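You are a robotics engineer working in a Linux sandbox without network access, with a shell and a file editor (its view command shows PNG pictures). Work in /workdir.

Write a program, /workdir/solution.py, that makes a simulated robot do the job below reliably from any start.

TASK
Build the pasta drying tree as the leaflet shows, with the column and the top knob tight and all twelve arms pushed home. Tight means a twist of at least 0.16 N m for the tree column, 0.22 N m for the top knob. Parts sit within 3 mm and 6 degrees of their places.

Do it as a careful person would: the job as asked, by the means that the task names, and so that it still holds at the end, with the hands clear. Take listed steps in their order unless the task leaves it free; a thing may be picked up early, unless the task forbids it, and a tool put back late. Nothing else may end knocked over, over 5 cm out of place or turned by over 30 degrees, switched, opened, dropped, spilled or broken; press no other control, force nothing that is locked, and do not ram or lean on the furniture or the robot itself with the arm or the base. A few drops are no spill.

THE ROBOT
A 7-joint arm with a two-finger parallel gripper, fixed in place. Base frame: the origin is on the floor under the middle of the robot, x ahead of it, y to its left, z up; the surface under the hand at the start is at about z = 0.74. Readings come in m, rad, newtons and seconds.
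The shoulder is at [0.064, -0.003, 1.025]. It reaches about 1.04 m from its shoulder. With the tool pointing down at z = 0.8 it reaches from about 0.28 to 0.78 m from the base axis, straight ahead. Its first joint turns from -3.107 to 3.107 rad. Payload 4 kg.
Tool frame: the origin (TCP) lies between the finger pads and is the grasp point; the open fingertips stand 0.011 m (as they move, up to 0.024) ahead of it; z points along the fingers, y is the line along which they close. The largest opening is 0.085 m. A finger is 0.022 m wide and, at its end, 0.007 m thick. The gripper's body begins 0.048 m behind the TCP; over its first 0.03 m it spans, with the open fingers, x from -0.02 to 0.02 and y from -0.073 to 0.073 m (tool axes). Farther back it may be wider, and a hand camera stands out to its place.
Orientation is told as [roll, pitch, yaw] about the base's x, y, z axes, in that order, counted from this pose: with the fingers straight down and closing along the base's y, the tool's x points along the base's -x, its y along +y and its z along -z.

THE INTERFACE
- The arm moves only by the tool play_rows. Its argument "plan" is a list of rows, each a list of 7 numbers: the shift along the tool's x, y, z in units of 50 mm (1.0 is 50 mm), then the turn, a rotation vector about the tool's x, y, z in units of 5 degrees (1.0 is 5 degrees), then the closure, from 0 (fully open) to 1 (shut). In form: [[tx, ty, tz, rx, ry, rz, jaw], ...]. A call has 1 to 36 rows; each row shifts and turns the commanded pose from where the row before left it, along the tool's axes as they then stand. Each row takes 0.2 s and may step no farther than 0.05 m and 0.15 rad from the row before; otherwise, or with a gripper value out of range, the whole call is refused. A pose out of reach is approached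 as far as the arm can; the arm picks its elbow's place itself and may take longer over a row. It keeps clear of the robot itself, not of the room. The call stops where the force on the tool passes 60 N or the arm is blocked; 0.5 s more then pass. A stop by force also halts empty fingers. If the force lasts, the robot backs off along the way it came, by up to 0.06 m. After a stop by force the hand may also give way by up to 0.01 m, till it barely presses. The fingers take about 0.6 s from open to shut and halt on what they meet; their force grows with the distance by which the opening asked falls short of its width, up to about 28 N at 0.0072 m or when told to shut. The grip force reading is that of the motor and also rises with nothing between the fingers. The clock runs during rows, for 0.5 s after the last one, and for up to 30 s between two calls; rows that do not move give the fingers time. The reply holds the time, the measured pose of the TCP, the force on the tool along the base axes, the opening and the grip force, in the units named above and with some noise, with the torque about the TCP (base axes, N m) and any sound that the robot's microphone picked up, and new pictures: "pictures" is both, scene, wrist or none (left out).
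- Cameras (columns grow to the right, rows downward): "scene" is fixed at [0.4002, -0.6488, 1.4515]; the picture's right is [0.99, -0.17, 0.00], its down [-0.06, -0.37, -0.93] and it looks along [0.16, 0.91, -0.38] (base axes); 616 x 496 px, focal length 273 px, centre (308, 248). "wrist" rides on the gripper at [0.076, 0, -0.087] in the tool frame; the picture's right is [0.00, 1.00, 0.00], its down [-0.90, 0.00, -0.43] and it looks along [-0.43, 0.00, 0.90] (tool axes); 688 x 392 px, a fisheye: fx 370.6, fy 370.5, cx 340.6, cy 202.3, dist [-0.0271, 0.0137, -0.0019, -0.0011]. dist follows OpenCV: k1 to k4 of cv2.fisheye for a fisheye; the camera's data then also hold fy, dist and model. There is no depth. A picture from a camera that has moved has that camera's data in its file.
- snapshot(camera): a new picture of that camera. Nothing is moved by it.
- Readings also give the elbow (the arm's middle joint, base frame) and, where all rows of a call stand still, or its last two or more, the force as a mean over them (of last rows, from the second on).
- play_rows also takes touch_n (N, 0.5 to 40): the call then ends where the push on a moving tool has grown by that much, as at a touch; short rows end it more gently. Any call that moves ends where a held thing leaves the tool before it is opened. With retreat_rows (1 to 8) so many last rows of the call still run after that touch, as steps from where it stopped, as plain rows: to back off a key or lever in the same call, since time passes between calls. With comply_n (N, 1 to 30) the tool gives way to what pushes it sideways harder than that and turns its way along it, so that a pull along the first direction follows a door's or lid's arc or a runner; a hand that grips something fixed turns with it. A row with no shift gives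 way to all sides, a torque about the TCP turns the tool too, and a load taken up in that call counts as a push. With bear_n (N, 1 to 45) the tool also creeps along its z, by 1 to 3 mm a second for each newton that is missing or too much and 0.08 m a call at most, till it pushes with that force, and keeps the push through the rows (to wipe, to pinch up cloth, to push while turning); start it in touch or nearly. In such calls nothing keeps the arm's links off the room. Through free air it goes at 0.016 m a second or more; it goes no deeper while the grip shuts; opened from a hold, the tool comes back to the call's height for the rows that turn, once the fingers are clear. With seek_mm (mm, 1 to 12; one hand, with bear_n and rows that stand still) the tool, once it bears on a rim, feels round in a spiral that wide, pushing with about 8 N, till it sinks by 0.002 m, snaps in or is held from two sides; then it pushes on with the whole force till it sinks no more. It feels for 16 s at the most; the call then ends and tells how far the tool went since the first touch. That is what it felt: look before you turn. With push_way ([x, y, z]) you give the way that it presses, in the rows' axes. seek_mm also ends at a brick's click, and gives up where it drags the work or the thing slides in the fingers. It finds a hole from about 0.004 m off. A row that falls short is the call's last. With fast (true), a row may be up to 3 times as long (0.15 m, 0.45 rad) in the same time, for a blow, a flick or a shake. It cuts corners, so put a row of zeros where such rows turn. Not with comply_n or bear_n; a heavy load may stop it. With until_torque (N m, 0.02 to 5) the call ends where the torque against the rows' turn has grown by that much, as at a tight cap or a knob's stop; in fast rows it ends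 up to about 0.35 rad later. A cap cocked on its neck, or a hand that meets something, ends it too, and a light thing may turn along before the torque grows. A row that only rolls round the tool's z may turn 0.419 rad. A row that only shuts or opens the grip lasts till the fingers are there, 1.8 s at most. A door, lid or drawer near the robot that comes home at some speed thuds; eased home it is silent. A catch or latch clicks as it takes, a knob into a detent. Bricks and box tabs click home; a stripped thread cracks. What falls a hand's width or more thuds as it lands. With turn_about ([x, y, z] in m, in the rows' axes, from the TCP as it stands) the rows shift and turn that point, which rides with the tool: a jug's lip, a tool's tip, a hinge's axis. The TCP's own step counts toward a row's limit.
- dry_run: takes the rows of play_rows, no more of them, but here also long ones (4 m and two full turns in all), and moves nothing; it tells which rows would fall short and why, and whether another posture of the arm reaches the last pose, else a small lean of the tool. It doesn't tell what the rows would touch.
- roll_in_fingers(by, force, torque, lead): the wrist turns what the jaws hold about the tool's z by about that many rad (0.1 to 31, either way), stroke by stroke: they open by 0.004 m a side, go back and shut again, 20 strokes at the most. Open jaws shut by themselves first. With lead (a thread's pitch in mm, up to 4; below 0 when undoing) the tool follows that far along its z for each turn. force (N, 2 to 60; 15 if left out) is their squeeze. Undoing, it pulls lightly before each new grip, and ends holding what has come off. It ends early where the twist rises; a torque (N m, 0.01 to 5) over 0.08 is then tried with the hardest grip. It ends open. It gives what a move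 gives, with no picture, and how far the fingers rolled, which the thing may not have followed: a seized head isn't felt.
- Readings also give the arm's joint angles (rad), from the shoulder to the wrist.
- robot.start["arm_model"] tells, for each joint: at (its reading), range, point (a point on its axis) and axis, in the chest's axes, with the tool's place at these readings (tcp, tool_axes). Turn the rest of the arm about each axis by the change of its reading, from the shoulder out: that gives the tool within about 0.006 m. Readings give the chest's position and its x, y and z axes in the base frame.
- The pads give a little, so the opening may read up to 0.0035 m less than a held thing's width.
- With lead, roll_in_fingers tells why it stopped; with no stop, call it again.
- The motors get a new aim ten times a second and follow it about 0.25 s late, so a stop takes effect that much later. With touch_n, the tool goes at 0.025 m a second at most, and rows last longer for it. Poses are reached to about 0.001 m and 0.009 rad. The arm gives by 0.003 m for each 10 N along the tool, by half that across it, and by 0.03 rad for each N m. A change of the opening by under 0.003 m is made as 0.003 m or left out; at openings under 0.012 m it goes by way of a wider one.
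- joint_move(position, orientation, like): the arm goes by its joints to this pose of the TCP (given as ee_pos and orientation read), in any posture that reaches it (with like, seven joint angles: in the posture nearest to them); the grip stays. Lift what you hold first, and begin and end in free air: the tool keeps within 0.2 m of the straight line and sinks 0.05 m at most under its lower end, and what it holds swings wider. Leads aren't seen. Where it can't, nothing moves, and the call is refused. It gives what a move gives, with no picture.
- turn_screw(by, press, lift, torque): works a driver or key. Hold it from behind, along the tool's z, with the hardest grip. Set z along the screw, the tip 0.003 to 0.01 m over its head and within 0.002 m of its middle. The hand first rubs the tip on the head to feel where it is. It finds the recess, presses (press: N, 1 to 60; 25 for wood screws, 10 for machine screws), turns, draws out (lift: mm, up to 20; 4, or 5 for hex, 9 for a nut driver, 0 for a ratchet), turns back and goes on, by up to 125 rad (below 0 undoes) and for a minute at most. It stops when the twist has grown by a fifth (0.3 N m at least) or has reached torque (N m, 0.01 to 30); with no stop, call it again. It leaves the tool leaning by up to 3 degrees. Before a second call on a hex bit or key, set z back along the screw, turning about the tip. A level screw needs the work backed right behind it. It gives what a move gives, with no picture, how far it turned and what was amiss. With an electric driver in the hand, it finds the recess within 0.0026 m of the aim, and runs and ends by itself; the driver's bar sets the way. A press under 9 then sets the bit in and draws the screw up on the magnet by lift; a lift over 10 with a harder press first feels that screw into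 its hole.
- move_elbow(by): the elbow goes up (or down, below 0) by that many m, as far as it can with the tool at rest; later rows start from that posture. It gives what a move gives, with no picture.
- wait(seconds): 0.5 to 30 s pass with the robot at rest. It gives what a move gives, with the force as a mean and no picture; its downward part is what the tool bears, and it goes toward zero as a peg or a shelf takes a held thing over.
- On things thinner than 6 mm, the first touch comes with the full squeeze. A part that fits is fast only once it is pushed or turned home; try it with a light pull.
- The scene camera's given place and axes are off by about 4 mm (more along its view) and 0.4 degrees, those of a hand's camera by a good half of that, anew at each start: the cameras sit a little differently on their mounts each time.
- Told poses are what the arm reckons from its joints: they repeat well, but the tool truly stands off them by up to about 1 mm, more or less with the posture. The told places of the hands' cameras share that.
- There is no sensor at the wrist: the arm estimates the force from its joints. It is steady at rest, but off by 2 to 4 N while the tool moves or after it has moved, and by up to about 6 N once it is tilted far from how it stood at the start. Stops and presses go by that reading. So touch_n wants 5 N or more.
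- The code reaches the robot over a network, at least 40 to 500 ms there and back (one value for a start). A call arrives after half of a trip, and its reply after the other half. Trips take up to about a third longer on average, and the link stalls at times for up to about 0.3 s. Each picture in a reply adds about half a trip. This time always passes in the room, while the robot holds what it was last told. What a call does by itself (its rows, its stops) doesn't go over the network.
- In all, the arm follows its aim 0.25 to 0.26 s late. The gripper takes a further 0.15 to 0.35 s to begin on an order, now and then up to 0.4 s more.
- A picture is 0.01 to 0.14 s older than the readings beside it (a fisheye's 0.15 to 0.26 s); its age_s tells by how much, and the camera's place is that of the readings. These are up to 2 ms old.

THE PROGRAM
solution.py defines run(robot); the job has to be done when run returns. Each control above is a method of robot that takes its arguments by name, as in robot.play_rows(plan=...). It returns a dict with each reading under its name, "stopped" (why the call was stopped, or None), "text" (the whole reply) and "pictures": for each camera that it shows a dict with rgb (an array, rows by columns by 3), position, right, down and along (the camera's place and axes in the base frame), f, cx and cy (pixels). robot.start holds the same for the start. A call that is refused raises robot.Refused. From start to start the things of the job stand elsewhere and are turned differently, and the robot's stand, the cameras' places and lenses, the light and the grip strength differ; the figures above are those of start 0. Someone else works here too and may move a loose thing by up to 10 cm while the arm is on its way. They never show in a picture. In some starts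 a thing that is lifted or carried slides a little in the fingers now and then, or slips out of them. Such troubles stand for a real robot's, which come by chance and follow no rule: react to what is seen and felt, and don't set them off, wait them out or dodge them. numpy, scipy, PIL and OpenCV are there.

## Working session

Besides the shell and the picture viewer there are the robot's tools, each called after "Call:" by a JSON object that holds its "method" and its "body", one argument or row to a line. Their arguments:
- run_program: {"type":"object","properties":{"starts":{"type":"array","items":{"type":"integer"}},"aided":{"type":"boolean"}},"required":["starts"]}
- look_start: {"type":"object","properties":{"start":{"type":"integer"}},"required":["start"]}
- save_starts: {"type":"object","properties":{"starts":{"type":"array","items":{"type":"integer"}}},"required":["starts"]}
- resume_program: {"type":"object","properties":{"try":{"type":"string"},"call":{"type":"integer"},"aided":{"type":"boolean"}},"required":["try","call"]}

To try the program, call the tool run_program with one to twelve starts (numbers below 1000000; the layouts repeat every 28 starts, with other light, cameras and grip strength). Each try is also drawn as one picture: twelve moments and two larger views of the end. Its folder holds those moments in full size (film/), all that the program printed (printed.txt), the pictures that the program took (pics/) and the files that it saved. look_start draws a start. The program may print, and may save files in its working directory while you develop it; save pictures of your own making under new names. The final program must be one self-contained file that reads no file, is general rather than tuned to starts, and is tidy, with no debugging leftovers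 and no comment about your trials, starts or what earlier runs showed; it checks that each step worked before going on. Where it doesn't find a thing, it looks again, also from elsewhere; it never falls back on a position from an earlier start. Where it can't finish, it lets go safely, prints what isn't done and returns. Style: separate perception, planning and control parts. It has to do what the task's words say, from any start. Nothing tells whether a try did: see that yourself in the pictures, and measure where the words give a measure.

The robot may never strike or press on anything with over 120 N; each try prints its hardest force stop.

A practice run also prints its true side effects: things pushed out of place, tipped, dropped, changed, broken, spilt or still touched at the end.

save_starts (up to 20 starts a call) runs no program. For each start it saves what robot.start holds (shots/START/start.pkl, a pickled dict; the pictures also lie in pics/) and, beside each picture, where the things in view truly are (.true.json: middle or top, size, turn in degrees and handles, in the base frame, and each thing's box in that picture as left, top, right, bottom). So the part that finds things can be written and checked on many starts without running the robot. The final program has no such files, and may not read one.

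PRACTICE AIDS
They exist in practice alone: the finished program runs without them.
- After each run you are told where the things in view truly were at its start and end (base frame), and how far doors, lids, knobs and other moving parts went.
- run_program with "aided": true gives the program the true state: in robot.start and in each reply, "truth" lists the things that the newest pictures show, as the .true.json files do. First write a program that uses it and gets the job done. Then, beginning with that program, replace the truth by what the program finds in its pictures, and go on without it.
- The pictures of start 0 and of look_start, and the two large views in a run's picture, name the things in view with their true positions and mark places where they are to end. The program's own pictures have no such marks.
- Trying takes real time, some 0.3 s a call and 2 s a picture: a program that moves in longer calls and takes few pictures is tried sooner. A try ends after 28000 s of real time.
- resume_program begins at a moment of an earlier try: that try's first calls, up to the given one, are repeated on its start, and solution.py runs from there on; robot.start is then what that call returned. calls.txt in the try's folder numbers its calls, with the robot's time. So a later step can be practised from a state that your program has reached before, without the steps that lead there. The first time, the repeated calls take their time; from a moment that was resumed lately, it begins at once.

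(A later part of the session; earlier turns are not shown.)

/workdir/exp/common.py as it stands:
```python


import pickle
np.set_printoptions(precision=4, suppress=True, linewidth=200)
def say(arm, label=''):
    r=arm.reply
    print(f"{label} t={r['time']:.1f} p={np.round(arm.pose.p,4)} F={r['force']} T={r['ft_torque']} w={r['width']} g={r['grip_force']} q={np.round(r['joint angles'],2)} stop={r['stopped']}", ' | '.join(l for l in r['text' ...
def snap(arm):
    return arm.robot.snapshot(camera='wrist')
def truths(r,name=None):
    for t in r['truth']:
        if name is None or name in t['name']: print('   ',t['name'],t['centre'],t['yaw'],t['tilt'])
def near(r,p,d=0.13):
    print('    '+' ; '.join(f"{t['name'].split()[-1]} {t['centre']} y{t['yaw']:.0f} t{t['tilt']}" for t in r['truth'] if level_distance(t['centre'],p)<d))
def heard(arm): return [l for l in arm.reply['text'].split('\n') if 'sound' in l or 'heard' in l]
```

View /workdir/tmp/a.png

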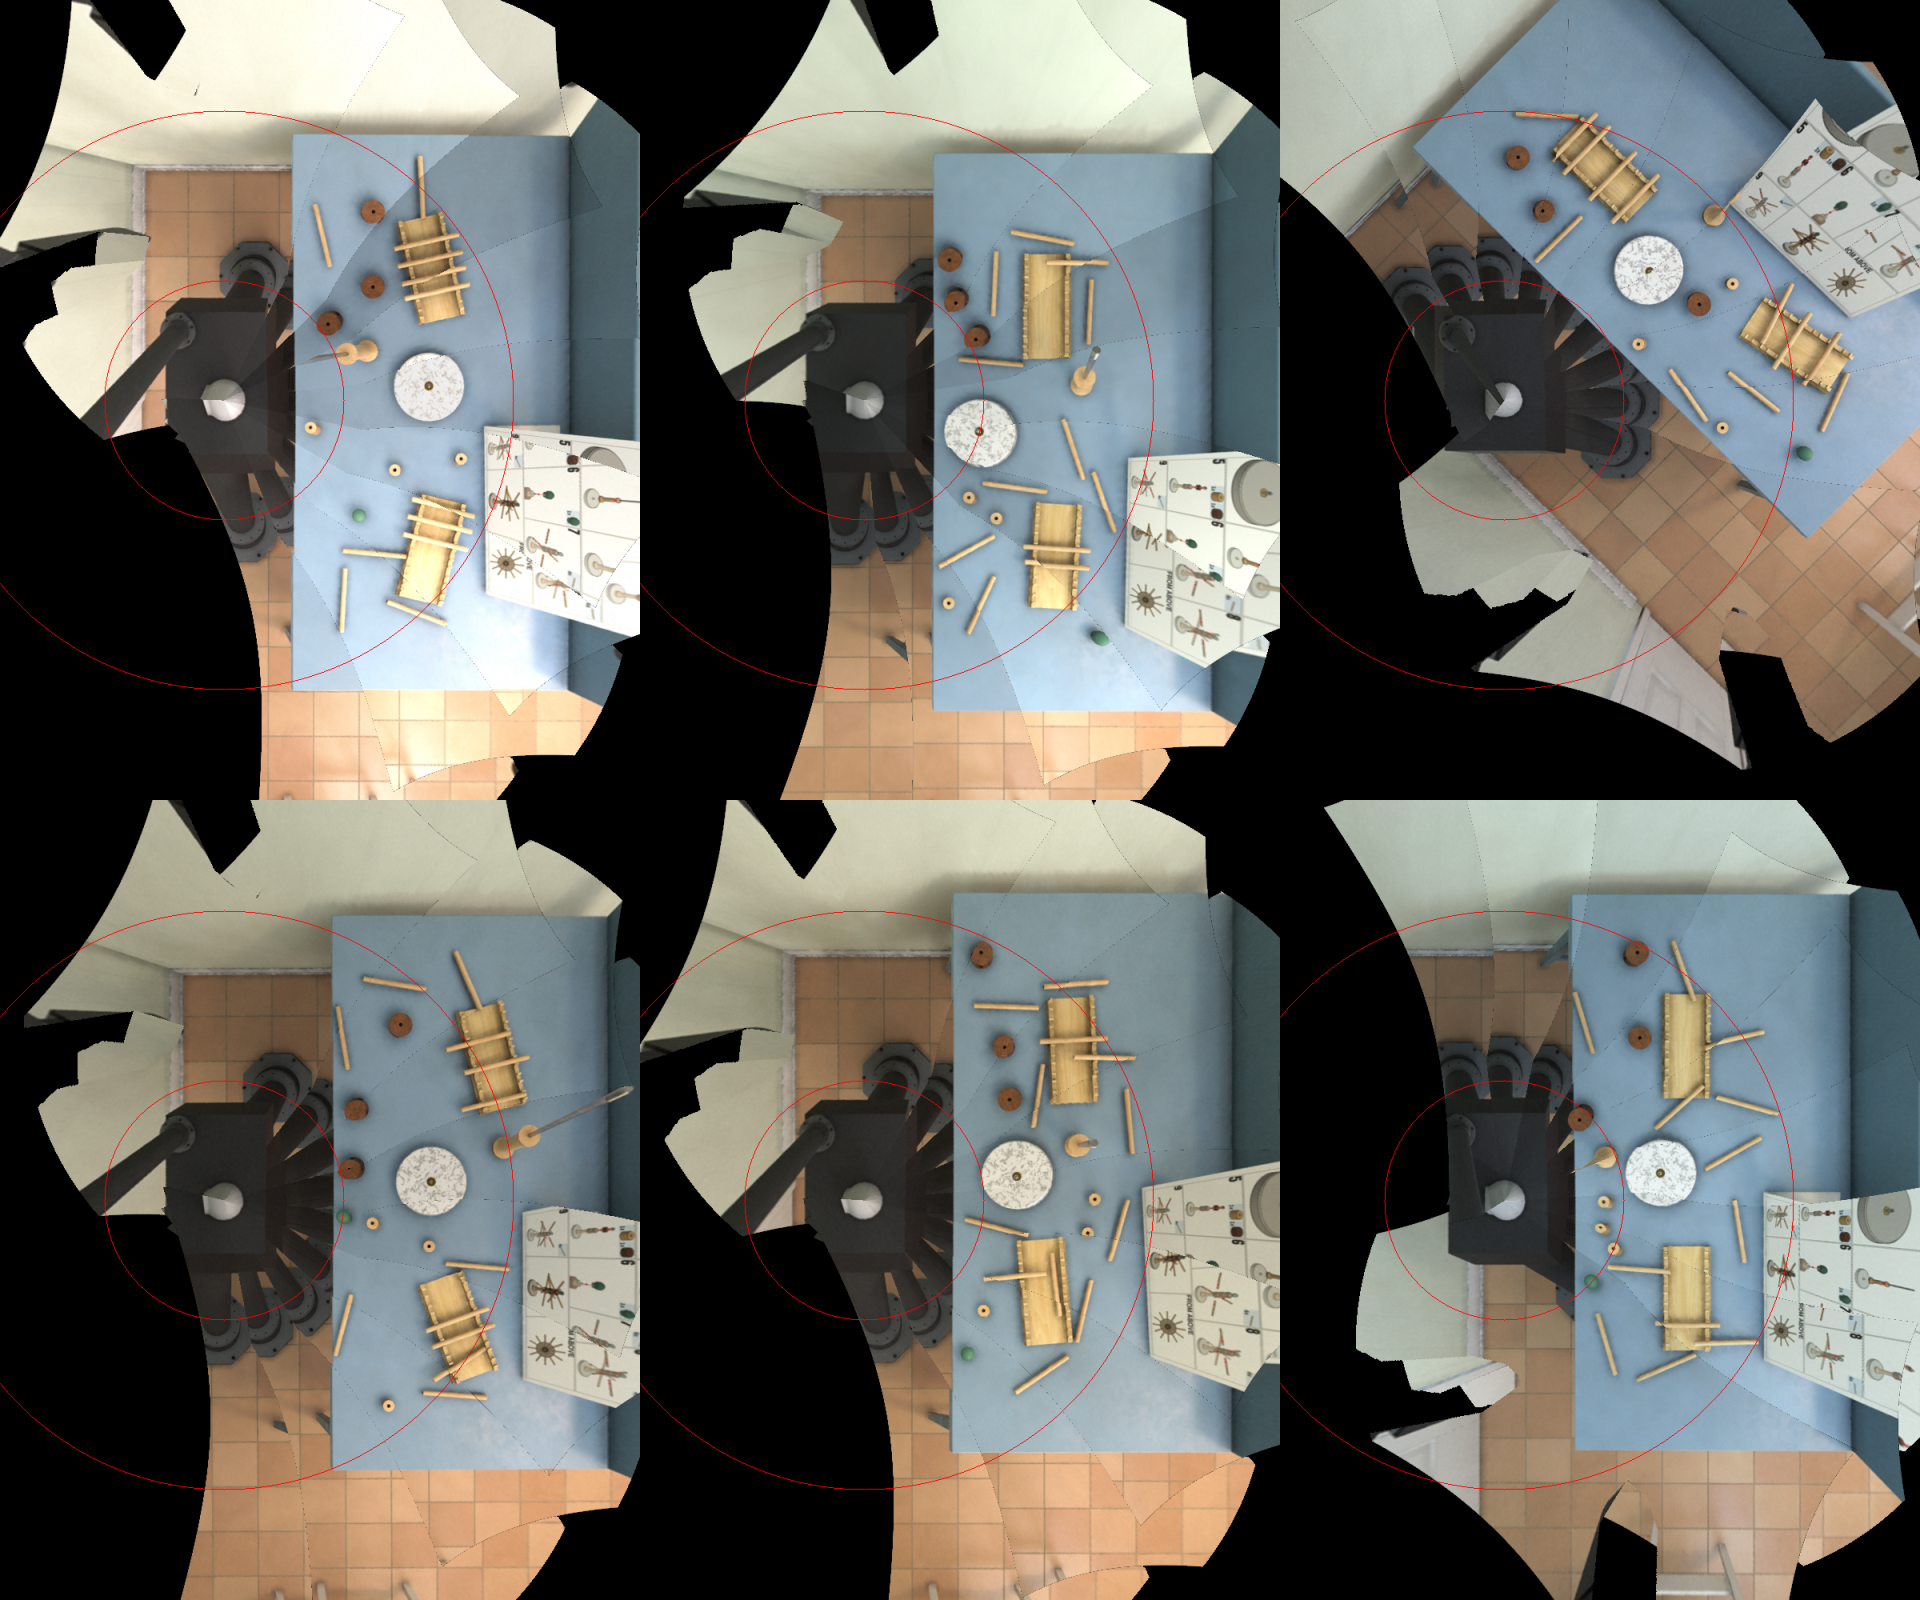

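```bash
cd /workdir && ls && cat build.sh && cat src/00_head.py src/10_geometry.py
```

```text
build.sh
exp
pics
runs
shots
solution.py
src
start0
tmp
#!/bin/bash
# usage: build.sh [experiment.py]
cd /workdir
if [ -n "$1" ]; then cat $(ls src/[0-8]*.py) exp/common.py "$@" > solution.py; else cat src/[0-9]*.py > solution.py; fi
python3 -c "import ast;ast.parse(open('/workdir/solution.py').read())"
cat $(ls src/[0-8]*.py) > tmp/lib.py
"""Builds the pasta drying tree of the leaflet.

Order of the leaflet: column on the marble base; three times a hub and a spacer, each hub
turned 30 degrees further anticlockwise; the top knob; four arms per hub, from the bottom up.

Parts of this file: dimensions, geometry, perception, planning, control, the job.
All lengths are in metres, angles in radians, and places in the robot's base frame.
"""
import itertools
from dataclasses import dataclass, field, replace

import cv2
import numpy as np
from scipy import ndimage
from scipy.optimize import least_squares
from scipy.spatial.transform import Rotation

# ======================================================================================
# Dimensions
# ======================================================================================

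TABLE_Z = 0.74
BASE_RADIUS, BASE_HEIGHT, STUD_HEIGHT = 0.085, 0.024, 0.014
COLUMN_HEIGHT, SHOULDER_HEIGHT, ROD_RADIUS = 0.28, 0.13, 0.004
HUB_RADIUS, HUB_HEIGHT = 0.028, 0.028
SPACER_RADIUS, SPACER_HEIGHT = 0.014, 0.020
KNOB_RADIUS, KNOB_HEIGHT = 0.018, 0.046
ARM_RADIUS, ARM_LENGTH = 0.006, 0.16

MAX_OPENING = 0.0853
CAMERA_PLACE = np.array([0.076, 0.0, -0.087])
CAMERA_AXES = np.array([[0.0, 1.0, 0.0], [-0.9026, 0.0, -0.4305], [-0.4305, 0.0, 0.9026]])

UP = np.array([0.0, 0.0, 1.0])
TOOL_DOWN = np.diag([-1.0, 1.0, -1.0])


class Trouble(Exception):
    """A step did not work; the message says what was seen or felt."""


# ======================================================================================
# Geometry
# ======================================================================================

def unit(v):
    v = np.asarray(v, float)
    return v / np.maximum(np.linalg.norm(v, axis=-1, keepdims=True), 1e-12)


def wrap(angle, period=2 * np.pi):
    return (np.asarray(angle) + period / 2) % period - period / 2


def heading(angle):
    """Level unit vector(s) at this angle from the x axis."""
    angle = np.asarray(angle, float)
    return np.stack([np.cos(angle), np.sin(angle), np.zeros_like(angle)], -1)


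def bearing(v):
    return np.arctan2(v[..., 1], v[..., 0])


def at_height(point, z):
    return np.array([point[0], point[1], z], float)


def level_distance(a, b):
    return float(np.hypot(a[0] - b[0], a[1] - b[1]))


def about(axis, angle):
    """Rotation matrix, or stack of them, about the coordinate axis 0, 1 or 2."""
    angle = np.asarray(angle, float)
    i, j = (axis + 1) % 3, (axis + 2) % 3
    m = np.zeros(angle.shape + (3, 3))
    m[..., axis, axis] = 1.0
    m[..., i, i] = m[..., j, j] = np.cos(angle)
    m[..., j, i] = np.sin(angle)
    m[..., i, j] = -np.sin(angle)
    return m


def turn_matrix(rotvec):
    return Rotation.from_rotvec(rotvec).as_matrix()


def turn_vector(matrix):
    return Rotation.from_matrix(matrix).as_rotvec()


def tool_axes(camera_side, lean=0.0, roll=0.0):
    """Tool axes (columns) with the hand camera towards the bearing camera_side.

    A positive lean moves the wrist to the camera's side; roll turns about the tool's x.
    """
    return about(2, camera_side) @ about(1, lean) @ about(0, np.pi + np.asarray(roll))


@dataclass
class Pose:
    """A place and axes (columns); both may be stacks."""
    p: np.ndarray
    R: np.ndarray

    def world(self, local):
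        return self.p + np.asarray(local) @ self.R.T

    def local(self, point):
        return (np.asarray(point) - self.p) @ self.R

    def shifted(self, by):
        return Pose(self.p + by, self.R)

    def turned(self, centre, rotvec):
        m = turn_matrix(rotvec)
        return Pose(centre + m @ (self.p - centre), m @ self.R)

    def towards(self, other, fraction):
        step = turn_vector(other.R @ self.R.T)
        return Pose(self.p + fraction * (other.p - self.p), turn_matrix(fraction * step) @ self.R)

    def gap(self, other):
        return (float(np.linalg.norm(other.p - self.p)),
                float(np.linalg.norm(turn_vector(other.R @ self.R.T))))

    def __getitem__(self, index):
        return Pose(self.p[index], self.R[index])


def stack(poses):
    return Pose(np.array([s.p for s in poses]), np.array([s.R for s in poses]))


def holding(local, point, R):
    """The pose with axes R that brings the tool-frame point local to point."""
    return Pose(np.asarray(point) - R @ np.asarray(local), R)


@dataclass
class Cylinder:
    """Upright cylinder standing on foot."""
    foot: np.ndarray
    radius: float
    height: float

    def distance(self, pts):
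        d = pts - self.foot
        radial = np.hypot(d[..., 0], d[..., 1]) - self.radius
        axial = np.abs(d[..., 2] - self.height / 2) - self.height / 2
        outside = np.hypot(np.maximum(radial, 0), np.maximum(axial, 0))
        return outside + np.minimum(np.maximum(radial, axial), 0)


@dataclass
class Capsule:
    a: np.ndarray
    b: np.ndarray
    radius: float

    def distance(self, pts):
        d, along = pts - self.a, self.b - self.a
        t = np.clip(d @ along / (along @ along + 1e-12), 0, 1)
        return np.linalg.norm(d - t[..., None] * along, axis=-1) - self.radius


@dataclass
class Box:
    pose: Pose
    half: np.ndarray

    def distance(self, pts):
        d = np.abs(self.pose.local(pts)) - self.half
        return np.linalg.norm(np.maximum(d, 0), axis=-1) + np.minimum(d.max(-1), 0)


@dataclass
class Floor:
    """Everything below a height."""
    z: float

    def distance(self, pts):
        return pts[..., 2] - self.z
```

```bash
cd /workdir && cat src/40_planning.py src/60_control.py exp/common.py
```

```text
# ======================================================================================
# Planning: kinematics, clearances, paths
# ======================================================================================

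def fingertip_reach(opening):
    """How far the fingertips stand ahead of the TCP; the fingers swing on 57.5 mm links."""
    return float(np.sqrt(0.0575 ** 2 - (opening / 2 - 0.0057) ** 2)) - 0.033


def finger_spheres(opening):
    """Rows of (x, y, z, radius) in the tool frame that fill the two finger pads."""
    tip, inner = fingertip_reach(opening), opening / 2
    one = [(x, inner + 0.0035, tip - s, 0.0035)
           for s in (0.0035, 0.010, 0.017, 0.024, 0.031) for x in (-0.0078, 0.0, 0.0078)]
    one += [(x, inner + 0.008, tip - s, 0.005) for s in (0.020, 0.030) for x in (-0.005, 0.005)]
    return np.array(one + [(x, -y, z, r) for x, y, z, r in one])


def body_spheres(opening):
    """The same for the finger links, the gripper's body, the cameras and the wrist."""
    tip, inner = fingertip_reach(opening), opening / 2
    one = [(x, inner + 0.008, tip - 0.045, 0.009) for x in (-0.011, 0.011)]
    one += [(x, inner + 0.023, tip - 0.051, 0.009) for x in (-0.006, 0.006)]
    one += [(0, 0.027, -0.066, 0.02), (0, 0.044 + inner / 4, -0.066, 0.02), (0.06, 0.025, -0.14, 0.025)]
    middle = [(0, 0, -0.068, 0.02), (-0.044, 0, -0.088, 0.016), (-0.044, 0, -0.106, 0.016),
              (0.080, 0, -0.094, 0.024), (0.05, 0, -0.11, 0.014), (0, 0, -0.31, 0.055)]
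    middle += [(0, 0, -z, 0.04) for z in (0.115, 0.145, 0.18, 0.22, 0.26)]
    return np.array(one + [(x, -y, z, r) for x, y, z, r in one] + middle)


def hand_spheres(opening):
    return np.vstack([finger_spheres(opening), body_spheres(opening)])


def rod_spheres(a, b, radius):
    count = int(np.ceil(np.linalg.norm(np.subtract(b, a)) / radius / 1.5)) + 1
    return np.c_[np.linspace(a, b, count), np.full(count, radius)]


def clearance(poses, spheres, obstacles):
    """Smallest gap between the spheres, carried by each of the poses, and the obstacles."""
    pts = poses.p[..., None, :] + spheres[:, :3] @ np.swapaxes(poses.R, -1, -2)
    return point_clearance(pts, spheres[:, 3], obstacles)


def point_clearance(pts, radii, obstacles):
    gap = np.full(pts.shape[:-2], 1.0)
    for shape in obstacles:
        gap = np.minimum(gap, (shape.distance(pts) - radii).min(-1))
    return gap


class Kinematics:
    """The arm with its elbow up: a posture is joints 1, 2, 4, 5, 6 and 7."""

    LOW = np.array([-2.9, -0.6, 0.16, -2.4, 0.35, -2.95])
    HIGH = np.array([2.9, 1.7, 2.47, 2.4, 2.0, 2.95])
    LINK_RADIUS = 0.055

    def __init__(self, start):
        model = start["arm_model"]
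        point = np.array(model["point"])
        chest, axes = np.array(start["chest position"]), np.array(start["chest axes"])
        self.shoulder = chest + np.array([point[0, 0], point[0, 1], point[1, 2]]) @ axes
        self.upper = np.linalg.norm(point[3] - point[1])
        self.fore = np.linalg.norm(point[5] - point[3])
        self.hand = np.linalg.norm(np.array(model["tcp"]) - point[5])

    def inverse(self, poses):
        d = poses.p - self.hand * poses.R[..., 2] - self.shoulder
        out = np.hypot(d[..., 0], d[..., 1])
        bend = (out ** 2 + d[..., 2] ** 2 - self.upper ** 2 - self.fore ** 2) / (2 * self.upper * self.fore)
        q1, q4 = bearing(d), np.arccos(np.clip(bend, -1, 1))
        q2 = np.arctan2(out, d[..., 2]) - np.arctan2(self.fore * np.sin(q4), self.upper + self.fore * np.cos(q4))
        m = np.swapaxes(about(2, q1) @ about(1, q2 + q4), -1, -2) @ poses.R @ about(2, np.pi)
        q5 = -np.arctan2(m[..., 1, 2], m[..., 0, 2])
        q6 = np.arccos(np.clip(m[..., 2, 2], -1, 1))
        q7 = -np.arctan2(m[..., 2, 1], -m[..., 2, 0])
        return np.stack([q1, q2, q4, q5, q6, q7], -1)

    def forward(self, q):
        """Elbow, wrist and tool pose."""
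        upper = about(2, q[..., 0]) @ about(1, q[..., 1])
        fore = upper @ about(1, q[..., 2])
        R = fore @ about(2, -q[..., 3]) @ about(1, q[..., 4]) @ about(2, np.pi - q[..., 5])
        elbow = self.shoulder + self.upper * upper[..., 2]
        wrist = elbow + self.fore * fore[..., 2]
        return elbow, wrist, Pose(wrist + self.hand * R[..., 2], R)

    def margin(self, q):
        """How far the posture is from the nearest end of a joint's working range."""
        return np.minimum(q - self.LOW, self.HIGH - q).min(-1)

    def link_clearance(self, q, obstacles):
        elbow, wrist, _ = self.forward(q)
        pts = [elbow + t * (wrist - elbow) for t in (0, 0.17, 0.33, 0.5, 0.67, 0.83)]
        pts += [elbow + t * (self.shoulder - elbow) for t in (0.15, 0.3, 0.45)]
        return point_clearance(np.stack(pts, -2), self.LINK_RADIUS, obstacles)

    def bearing_of(self, point):
        return bearing(np.asarray(point) - self.shoulder)

    def range_of(self, point):
        return level_distance(point, self.shoulder)


class PathPlanner:
    """Finds paths that are straight in joint space between a few raised or drawn-in postures."""

    MARGIN = 0.02

    def __init__(self, kinematics):
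        self.kin = kinematics

    def plan(self, q_from, q_to, spheres, obstacles):
        """A dense stack of tool poses from one posture to the other, or None."""
        ends = self.gaps(np.array([q_from, q_to]), spheres, obstacles)
        for corners in sorted(self.routes(q_from, q_to), key=self.duration):
            q = self.sample(corners, 0.04)
            poses = self.kin.forward(q)[2]
            need = np.full(len(q), self.MARGIN)
            for end, index in zip(ends, (0, -1)):
                travel = np.linalg.norm(poses.p - poses.p[index], axis=1)
                need = np.minimum(need, end - 0.001 + 0.2 * travel)
            if np.all(self.gaps(q, spheres, obstacles) >= need):
                return [self.kin.forward(self.sample(corners[i:i + 2], 0.01))[2]
                        for i in range(len(corners) - 1)]
        return None

    def gaps(self, q, spheres, obstacles):
        return np.minimum(clearance(self.kin.forward(q)[2], spheres, obstacles),
                          self.kin.link_clearance(q, obstacles))

    def routes(self, q_from, q_to):
        yield np.array([q_from, q_to])
        for fractions in ((0.5,), (0.0,), (1.0,), (0.25, 0.75), (0.0, 1.0)):
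            line = np.array([q_from + t * (q_to - q_from) for t in fractions])
            for rise, inward, upright in itertools.product(
                    (0.03, 0.08, 0.15, 0.23, 0.32, 0.42), (0.0, 0.08, 0.17, 0.28, -0.08), (False, True)):
                via = self.displaced(line, rise, inward, upright)
                if via is not None:
                    yield np.vstack([q_from, via, q_to])

    def displaced(self, q, rise, inward, upright):
        """The postures with the tool higher, nearer to the robot and perhaps upright."""
        poses = self.kin.forward(q)[2]
        R = poses.R
        if upright:
            R = turn_matrix(unit(np.cross(R[..., 2], -UP)) * np.arccos(np.clip(-R[:, 2:, 2], -1, 1))) @ R
        via = self.kin.inverse(Pose(poses.p + rise * UP - inward * heading(q[:, 0]), R))
        via[:, 5] = np.clip(q[:, 5] + wrap(via[:, 5] - q[:, 5]), self.kin.LOW[5], self.kin.HIGH[5])
        return via if np.all(self.kin.margin(via) >= 0) else None

    @staticmethod
    def duration(corners):
        steps = np.abs(np.diff(corners, axis=0)) * [1.6, 1.6, 1.2, 1.0, 1.0, 1.0]
        return float(np.linalg.norm(steps, axis=1).sum()) + 0.15 * len(steps)

    @staticmethod
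    def sample(corners, step):
        parts = [np.linspace(a, b, int(np.abs(b - a).max() / step) + 2) for a, b in zip(corners, corners[1:])]
        return np.vstack(parts)


# ======================================================================================
# Control: rows for the arm and the fingers
# ======================================================================================

class Arm:
    """Turns poses and paths into rows and keeps the latest readings."""

    SHIFT_UNIT, TURN_UNIT, MAX_ROWS = 0.05, np.radians(5), 36

    def __init__(self, robot):
        self.robot = robot
        self.kin = Kinematics(robot.start)
        self.planner = PathPlanner(self.kin)
        self.closure = 0.0
        self.read(robot.start)
        self.aim = self.pose

    def read(self, reply):
        self.reply = reply
        self.pose = Pose(np.array(reply["ee_pos"]),
                         Rotation.from_euler("xyz", reply["orientation"]).as_matrix() @ TOOL_DOWN)
        self.opening = reply["width"]
        self.force = np.array(reply["force"])
        return reply

    def posture(self):
        """The elbow-up posture for the present pose, on the winding that the wrist really has."""
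        q = self.kin.inverse(self.pose)
        roll = self.reply["joint angles"][6]
        q[5] = roll + wrap(q[5] - roll)
        return q

    def play(self, poses, **options):
        """Steps the commanded pose through the poses; returns why it stopped early, or None."""
        for first in range(0, len(poses), self.MAX_ROWS):
            rows = []
            for pose in poses[first:first + self.MAX_ROWS]:
                shift = self.aim.local(pose.p) / self.SHIFT_UNIT
                turn = turn_vector(self.aim.R.T @ pose.R) / self.TURN_UNIT
                rows.append([float(v) for v in (*shift, *turn, self.closure)])
                self.aim = pose
            reply = self.read(self.robot.play_rows(plan=rows, **options))
            shift, turn = self.aim.gap(self.pose)
            if reply["stopped"] or shift > 0.008 or turn > 0.04:
                self.aim = self.pose
                return reply["stopped"] or "fell short"
        return None

    def line(self, start, goal, step=0.04, turn=0.13):
        """Poses along the straight line, at most one step apart."""
        shift, angle = start.gap(goal)
        count = int(max(1, np.ceil(shift / step), np.ceil(angle / turn)))
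        return [start.towards(goal, (i + 1) / count) for i in range(count)]

    def move(self, goal, step=0.04, turn=0.13, **options):
        return self.play(self.line(self.aim, goal, step, turn), **options)

    def travel(self, goal, obstacles, load=None, opening=None):
        """Goes to the goal round the obstacles; load is spheres for a held thing."""
        spheres = hand_spheres(max(self.opening, opening or 0.0))
        if load is not None:
            spheres = np.vstack([spheres, load])
        q_goal = self.kin.inverse(goal)
        if self.kin.margin(q_goal) < -0.06:
            raise Trouble("a pose is out of reach")
        if opening is not None:
            self.closure = self.closure_for(opening)
        for _ in range(3):
            legs = self.planner.plan(self.posture(), q_goal, spheres, obstacles)
            if legs is None:
                raise Trouble("no clear path to a pose")
            stop = self.play(self.paced(legs, goal))
            if stop is None:
                return
            if stop != "fell short":
                raise Trouble(f"the arm was stopped on its way: {stop}")
            self.raise_elbow()
        raise Trouble("the arm fell short of a pose")

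    def paced(self, legs, goal):
        """Row poses along dense legs, with a rest at each corner."""
        poses = []
        for leg in legs:
            shifts = np.linalg.norm(np.diff(leg.p, axis=0), axis=1) / 0.04
            turns = np.linalg.norm(turn_vector(leg.R[1:] @ np.swapaxes(leg.R[:-1], 1, 2)), axis=1) / 0.13
            effort = np.r_[0, np.cumsum(np.maximum(shifts, turns))]
            for mark in np.linspace(0, effort[-1], int(np.ceil(effort[-1])) + 1)[1:]:
                index = np.interp(mark, effort, np.arange(len(effort)))
                low = min(int(index), len(effort) - 2)
                pose = leg[low].towards(leg[low + 1], index - low)
                poses += self.line(poses[-1] if poses else self.aim, pose, 0.049, 0.148)
            poses += poses[-1:]
        return poses[:-1] + self.line(poses[-1] if poses else self.aim, goal)

    def raise_elbow(self):
        self.read(self.robot.move_elbow(by=0.3))
        self.aim = self.pose

    @staticmethod
    def closure_for(opening):
        return float(np.clip(1 - opening / MAX_OPENING, 0, 1))

    def grip(self, opening, **options):
        self.closure = self.closure_for(opening)
        self.play([self.aim], **options)
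        return self.opening




import pickle
np.set_printoptions(precision=4, suppress=True, linewidth=200)
def say(arm, label=''):
    r=arm.reply
    print(f"{label} t={r['time']:.1f} p={np.round(arm.pose.p,4)} F={r['force']} T={r['ft_torque']} w={r['width']} g={r['grip_force']} q={np.round(r['joint angles'],2)} stop={r['stopped']}", ' | '.join(l for l in r['text'].split('\n') if l.split(':')[0] not in ('time','ee_pos','orientation','force','ft_torque','width','grip_force','joint angles','elbow','chest position','chest axes','stopped','truth','mean force','joints allow a turn about the tool\'s z of') and not l.startswith('picture'))[:300])
def snap(arm):
    return arm.robot.snapshot(camera='wrist')
def truths(r,name=None):
    for t in r['truth']:
        if name is None or name in t['name']: print('   ',t['name'],t['centre'],t['yaw'],t['tilt'])
def near(r,p,d=0.13):
    print('    '+' ; '.join(f"{t['name'].split()[-1]} {t['centre']} y{t['yaw']:.0f} t{t['tilt']}" for t in r['truth'] if level_distance(t['centre'],p)<d))
def heard(arm): return [l for l in arm.reply['text'].split('\n') if 'sound' in l or 'heard' in l]
```

```bash
cd /workdir && cat tmp/geo.py tmp/mosaic.py tmp/mont.py; ls exp tmp runs shots; cat exp/e11.py 2>/dev/null | head -80
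```

```text
import numpy as np, cv2, json, pickle
from scipy.spatial.transform import Rotation as Rot
def rays(cam, uv):
    uv=np.atleast_2d(np.asarray(uv,float))
    x=(uv[:,0]-cam['cx'])/cam['f']; y=(uv[:,1]-cam['cy'])/cam.get('fy',cam['f'])
    if cam.get('model')=='fisheye':
        k=cam['dist']; rd=np.hypot(x,y); th=rd.copy()
        for _ in range(8):
            t2=th*th
            th=rd/(1+k[0]*t2+k[1]*t2**2+k[2]*t2**3+k[3]*t2**4)
        s=np.sin(th)/np.maximum(rd,1e-9)
        d=np.stack([x*s,y*s,np.cos(th)],1)
    else:
        d=np.stack([x,y,np.ones_like(x)],1); d/=np.linalg.norm(d,axis=1,keepdims=True)
    return d@np.array([cam['right'],cam['down'],cam['along']])
def on_plane(cam,uv,z):
    d=rays(cam,uv); p=np.array(cam['position'])
    return p+d*((z-p[2])/d[:,2])[:,None]
def project(cam,P):
    P=np.atleast_2d(P)
    q=(P-np.array(cam['position']))@np.array([cam['right'],cam['down'],cam['along']]).T
    if cam.get('model')=='fisheye':
        k=cam['dist']; r=np.hypot(q[:,0],q[:,1]); th=np.arctan2(r,q[:,2]); t2=th*th
        s=th*(1+k[0]*t2+k[1]*t2**2+k[2]*t2**3+k[3]*t2**4)/np.maximum(r,1e-9)
    else: s=1/q[:,2]
    return np.stack([cam['cx']+cam['f']*q[:,0]*s,cam['cy']+cam.get('fy',cam['f'])*q[:,1]*s],1)
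def load(path):
    c=json.load(open(path.replace('.png','.json'))); c['rgb']=cv2.imread(path)[:,:,::-1].copy(); return c
import sys; sys.path.insert(0,'/workdir/tmp')
from geo import *
from mont import mont
def fmask():
    m=np.ones((392,688),np.uint8)
    cv2.fillPoly(m,[np.array([[15,392],[15,345],[110,335],[150,275],[185,255],[222,260],[222,320],[170,392]]),np.array([[672,392],[672,345],[575,335],[540,275],[505,255],[466,260],[466,320],[520,392]])],0)
    return m
def mosaic(views,z=0.745,res=0.002):
    xs=np.arange(-0.5,1.1,res); ys=np.arange(1.0,-1.0,-res)
    X,Y=np.meshgrid(xs,ys); P=np.stack([X,Y,np.full_like(X,z)],-1).reshape(-1,3)
    best=np.full(X.shape,9.); out=np.zeros(X.shape+(3,),np.uint8)
    for c in views:
        uv=project(c,P).reshape(X.shape+(2,)).astype(np.float32)
        im=cv2.remap(c['rgb'],uv[...,0],uv[...,1],cv2.INTER_LINEAR); ok=cv2.remap(fmask(),uv[...,0],uv[...,1],cv2.INTER_NEAREST)>0
        d=np.hypot(X-c['position'][0],Y-c['position'][1]); ok&=d<np.minimum(best,0.75)
        out[ok]=im[ok]; best[ok]=d[ok]
    for r in (0.3,0.725): cv2.circle(out,(int((0.06+0.5)/res),int(1/res)),int(r/res),(255,0,0),1)
    return out
if __name__=='__main__':
    ims=[]
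    for s in range(1,7):
        d=pickle.load(open(f'/workdir/runs/011_start{s}/survey.pkl','rb'))
        ims.append(mosaic([l['pic'] for l in d['log']])[...,::-1].copy())
    mont(ims,3,'/workdir/tmp/a.png',0.8)
import sys,cv2,glob,numpy as np
def mont(files,cols,out,scale=1.0):
    ims=[cv2.imread(f) if isinstance(f,str) else f for f in files]
    for f,i in zip(files,ims):
        if isinstance(f,str): cv2.putText(i,f.split('/')[-1][:-4],(4,16),0,0.55,(0,255,255),2)
    h=max(i.shape[0] for i in ims); w=max(i.shape[1] for i in ims)
    ims=[cv2.copyMakeBorder(i,0,h-i.shape[0],0,w-i.shape[1],0) for i in ims]
    while len(ims)%cols: ims.append(ims[0]*0)
    m=np.vstack([np.hstack(ims[k:k+cols]) for k in range(0,len(ims),cols)])
    cv2.imwrite(out,cv2.resize(m,None,fx=scale,fy=scale,interpolation=cv2.INTER_AREA))
if __name__=='__main__':
    d=sorted(glob.glob(f'/workdir/runs/{sys.argv[1]}*'))[0]
    f=sorted(glob.glob(d+'/pics/*_wrist.png'))
    sl=eval('np.s_['+sys.argv[2]+']') if len(sys.argv)>2 else np.s_[1:]
    f=list(np.array(f)[sl]); print(len(f))
    mont([str(x) for x in f],int(sys.argv[3]) if len(sys.argv)>3 else 3,'/workdir/tmp/a.png',float(sys.argv[4]) if len(sys.argv)>4 else 0.75)
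exp:
common.py
e1.py
e10.py
e11.py
e12.py
e13.py
e14.py
e15.py
e16.py
e17.py
e18.py
e19.py
e2.py
e20.py
e3.py
e4.py
e5.py
e6.py
e7.py
e8.py
e9.py
survey.py

runs:
002_start1
003_start0
004_start0
005_start0
006_start0
007_start0
008_start0
009_start0
010_start0
011_start0
011_start1
011_start2
011_start3
011_start4
011_start5
011_start6
012_start0
013_start0
014_start0
015_start0
016_start0
017_start0
018_start0
019_start0
020_start0
021_start0
022_start0
023_start0
024_start0
025_start0
026_start0
027_start0
028_start0
029_start0
030_start0
031_start0
032_start0
033_start0
034_start0
035_start0
036_start0
037_start0

shots:
0
1
10
11
12
13
2
3
4
5
6
7
8
9

tmp:
a.png
b.png
explib.py
geo.py
lib.py
mont.py
mosaic.py
def run(robot):
    arm=Arm(robot); arm.closure=1.0
    rod=np.array([0.4370,0.2903,0.764])
    def see(l):
        print(l,end=' '); near(robot.snapshot(camera='scene'),rod,0.05)
    see('start')
    top=arm.pose
    for k in range(5):
        arm.move(top.shifted(-0.014*UP),step=0.003,touch_n=8); see('seat')
        arm.grip(0.045); see('open'); robot.wait(seconds=3); see('wait')
        arm.grip(0); arm.move(top)
```

View /workdir/start0/pics/000_scene.png

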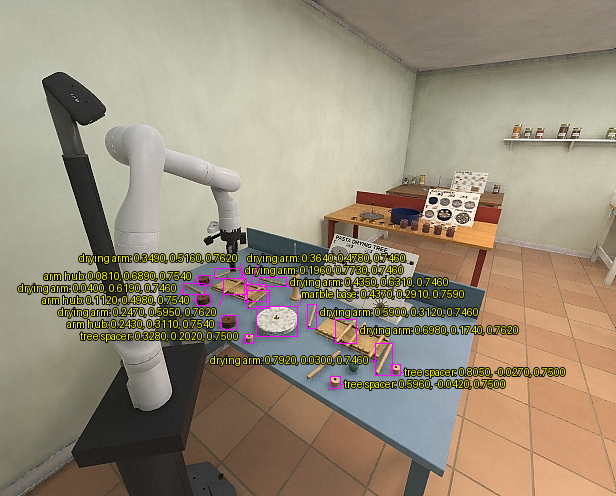

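View /workdir/start0/pics/000_wrist.png

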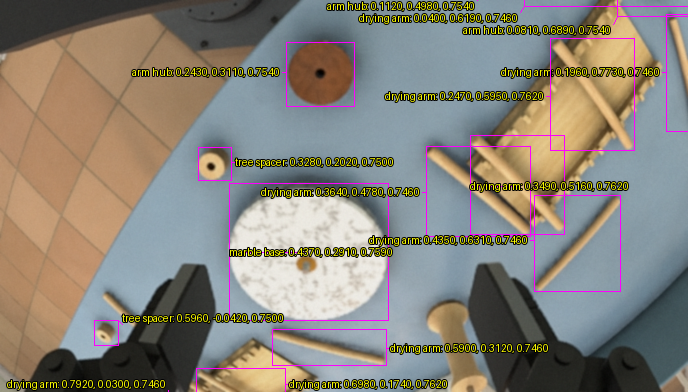

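```bash
cd /workdir && cat exp/survey.py; cat exp/e7.py exp/e8.py exp/e13.py exp/e15.py exp/e17.py; python3 tmp/mont.py 011_start2 2:8 2 1.0
```

```text
import pickle
def run(robot):
    arm=Arm(robot); log=[]
    b=np.array([t['centre'] for t in robot.start['truth']]); az=arm.kin.bearing_of(b)
    mid=(az.min()+az.max())/2
    arm.move(Pose(at_height(arm.pose.p,1.10),arm.pose.R))
    a0=arm.kin.bearing_of(arm.pose.p); s=1 if a0>mid else -1
    for a in mid+s*np.radians(np.arange(90,-61,-18.75)):
        R=tool_axes(a+s*np.pi/2)
        goal=holding(CAMERA_PLACE,at_height(arm.kin.shoulder+0.52*heading(a),1.175),R)
        arm.travel(goal,[Floor(1.04)])
        r=robot.snapshot(camera='wrist')
        print(arm.reply['time'],np.round(np.degrees(a)),np.round(arm.pose.p-goal.p,4),arm.reply['joint angles'],np.round(arm.kin.inverse(goal),2))
        log.append(dict(pic=r['pictures']['wrist'],truth=r['truth'],reply={k:v for k,v in arm.reply.items() if k!='truth'}))
    pickle.dump(dict(start=robot.start,log=log),open('survey.pkl','wb'))
def run(robot):
    arm=Arm(robot); arm.closure=0.8
    rod=np.array([0.4372,0.2905,0.764])
    obst=[Floor(0.765),Cylinder(rod,0.004,0.28),Cylinder(rod,0.019,0.12)]
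    arm.move(Pose(at_height(arm.pose.p,1.12),arm.pose.R))
    arm.move(arm.aim.turned(arm.aim.p,[0,0,1.5]))
    arm.raise_elbow()
    b=np.radians(165); R=tool_axes(b,0.85); c=at_height(rod,0.845)
    arm.travel(Pose(c+0.06*heading(b)+0.02*UP,R),obst,opening=0.06); snap(arm)
    arm.move(Pose(c,R)); say(arm,'at'); snap(arm)
    arm.grip(0); say(arm,'grip')
    for k in range(30):
        b-=0.05
        arm.play([Pose(c,tool_axes(b,0.85))]*4)
        r=arm.reply
        print(f"{np.degrees(bearing(arm.pose.R[:,0])):.1f} F={r['force']} T={r['ft_torque']} w={r['width']}",[l for l in r['text'].split('\n') if 'sound' in l or 'heard' in l])
        if k%5==4: near(snap(arm),rod)
def run(robot):
    arm=Arm(robot); arm.closure=1.0
    rod=np.array([0.4372,0.2905,0.764]); c=at_height(rod,0.845)
    b0=np.radians(165)
    for held in (0,1):
      for lim in (0.15,0.25,0.35,0.5,0.7):
        arm.grip(0.04)
        arm.move(Pose(c,tool_axes(b0,0.85)))
        if held: arm.grip(0)
        T0=np.array(arm.reply['ft_torque'])
        arm.play([Pose(c,tool_axes(b0-0.04*k,0.85)) for k in range(1,16)],until_torque=lim)
        r=arm.reply; T1=np.array(r['ft_torque']); y1=bearing(arm.pose.R[:,0])
        arm.grip(0.04); T2=np.array(arm.reply['ft_torque']); y2=bearing(arm.pose.R[:,0])
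        print(held,lim,f"turned {np.degrees(wrap(b0-y1)):.1f} T {T0[2]} {T1[2]} {T2[2]} relax {1e3*wrap(y2-y1):.1f}",(r['stopped'] or '')[:60],[l for l in r['text'].split('\n') if 'sound' in l or 'heard' in l])
      near(snap(arm),rod)
def run(robot):
    arm=Arm(robot); arm.closure=1.0
    rod=np.array([0.4370,0.2906,0.764])
    obst=[Floor(0.745),Cylinder(rod,0.02,0.28),Cylinder(rod,0.03,0.22)]
    z=0.98
    items=[('hub',(0.081,0.687),180,67,75),('sp',(0.805,-0.027),-125,0,None)]
    for kind,xy,side,yaw,want in items:
        lean=0.75; h=0.028 if kind=='hub' else 0.02
        side=np.radians(side); R=tool_axes(side,lean)
        foot=np.array([*xy,0.74]); g=Pose(foot+0.0265*UP+0.005*heading(side),R); local=g.local(foot)
        if kind=='hub': local=arm.pose.local(foot+0.06*UP)
        else:
            arm.travel(g.shifted(0.06*UP),obst,opening=0.08 if kind=='hub' else 0.05)
            arm.move(g); arm.grip(0); say(arm,kind+' grip'); local=arm.pose.local(foot)
            arm.move(g.shifted(0.06*UP)); snap(arm)
        goal=np.radians(160) if side>0 else np.radians(-60)
        if want is not None: goal=goal+wrap(side+np.radians(want-yaw)-goal,np.pi/2)
        R=tool_axes(goal,lean)
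        arm.travel(holding(local,at_height(rod,1.07),R),obst,load=np.array([[0,0,0.005,0.035]])); snap(arm)
        for d in [(0,0),(0,2),(2,0),(-2,0),(0,-2),(2,2),(-2,-2),(2,-2),(-2,2)]:
            p=rod+np.array([*d,0])*1e-3
            arm.move(holding(local,at_height(p,1.049),R))
            if not arm.move(holding(local,at_height(p,1.03),R),step=0.003,touch_n=6): break
            print('miss',d)
            arm.move(holding(local,at_height(p,1.049),R))
        arm.move(holding(local,at_height(rod,z+0.002),R),step=0.01)
        arm.grip(0.075 if kind=='hub' else 0.045); snap(arm)
        arm.move(arm.aim.shifted(0.06*heading(goal)+0.02*UP)); near(snap(arm),rod,0.05)
        z+=h
        obst=[Floor(0.745),Cylinder(rod,0.02,0.28),Cylinder(rod,0.03,z-0.764)]
    knob=np.array([0.6735,0.005,0.765])
    R=tool_axes(np.radians(-100),0.9)
    arm.travel(holding(CAMERA_PLACE,knob+0.13*heading(np.radians(-100))+0.035*UP,R),obst,opening=0.085); snap(arm)
    R=tool_axes(np.radians(-60))
    arm.travel(Pose(knob+0.07*UP,R),obst,opening=0.06); snap(arm)
def run(robot):
    arm=Arm(robot); arm.closure=1.0
    rod=np.array([0.4370,0.2906,0.764])
    side=bearing(arm.pose.R[:,0]); c=arm.pose.p.copy(); total=0; hard=0
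    for k in range(14):
        q0=arm.reply['joint angles'][6]
        poses=[arm.aim.turned(arm.aim.p,[0,0,-0.4*i]) for i in range(1,14)]
        arm.play(poses,until_torque=0.35,bear_n=3)
        turned=(side-bearing(arm.pose.R[:,0])+0.2)%(2*np.pi)-0.2; total+=turned
        print(k,f"t {arm.reply['time']} turned {turned:.2f} total {total:.1f}",arm.pose.p,arm.force,np.round(arm.reply['joint angles'],1),(arm.reply['stopped'] or '')[:50],heard(arm))
        hard=hard+1 if arm.reply['stopped'] and turned<1 else 0
        arm.aim=arm.pose; z=arm.pose.p[2]
        arm.grip(0.05)
        if hard or k%3==0: near(robot.snapshot(camera='scene'),rod,0.05)
        if hard>=2: break
        n=int(turned/0.4)+1
        arm.play([Pose(at_height(c,z),tool_axes(side-turned*i/n)) for i in range(n-1,-1,-1)])
        arm.grip(0)
    snap(arm)
def run(robot):
    arm=Arm(robot); arm.closure=1
    rod=np.array([0.4405,0.2862,0.764]); tip=np.array([-0.1045,0,0.02])
    a=np.radians(-22); R=tool_axes(a)
    c=at_height(rod,0.994)
    def see():
        r=robot.snapshot(camera='scene'); print([(t['name'],t['centre'],t['yaw'],t['tilt'],t['foot_top_z']) for t in r['truth'] if level_distance(t['centre'],rod)<0.13 and (t['centre'][2]>0.98 and 'spacer' not in t['name'] or 'base' in t['name'])])
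    def go(s,pic=False):
        arm.play(arm.line(arm.aim,holding(tip,c+s*1e-3*heading(a),R),0.002)+[holding(tip,c+s*1e-3*heading(a),R)]*3)
        t=arm.pose.world(tip)-c
        print(f"s={s:.0f} tip {t@heading(a)*1e3:.1f} {t@heading(a+np.pi/2)*1e3:.1f} {t[2]*1e3:.1f} F {arm.force@heading(a):.1f} {arm.force@heading(a+np.pi/2):.1f} {arm.force[2]:.1f}", heard(arm))
        if pic: see()
    go(10); go(6); go(3,True); go(0,True); go(6); go(9,True)
    arm.grip(0.03); print(heard(arm)); see(); robot.wait(seconds=10); see()
    arm.move(arm.aim.shifted(0.05*UP)); see()
    obst=[Floor(0.76),Cylinder(rod,0.03,0.31),Capsule(c,c+0.17*heading(a),0.006)]
    b=a-np.pi/2; R=tool_axes(b,0.9)
    arm.travel(holding(CAMERA_PLACE,c+0.19*heading(b)+0.0*UP+0.03*heading(a),R),obst,opening=0.085); snap(arm)
6
```

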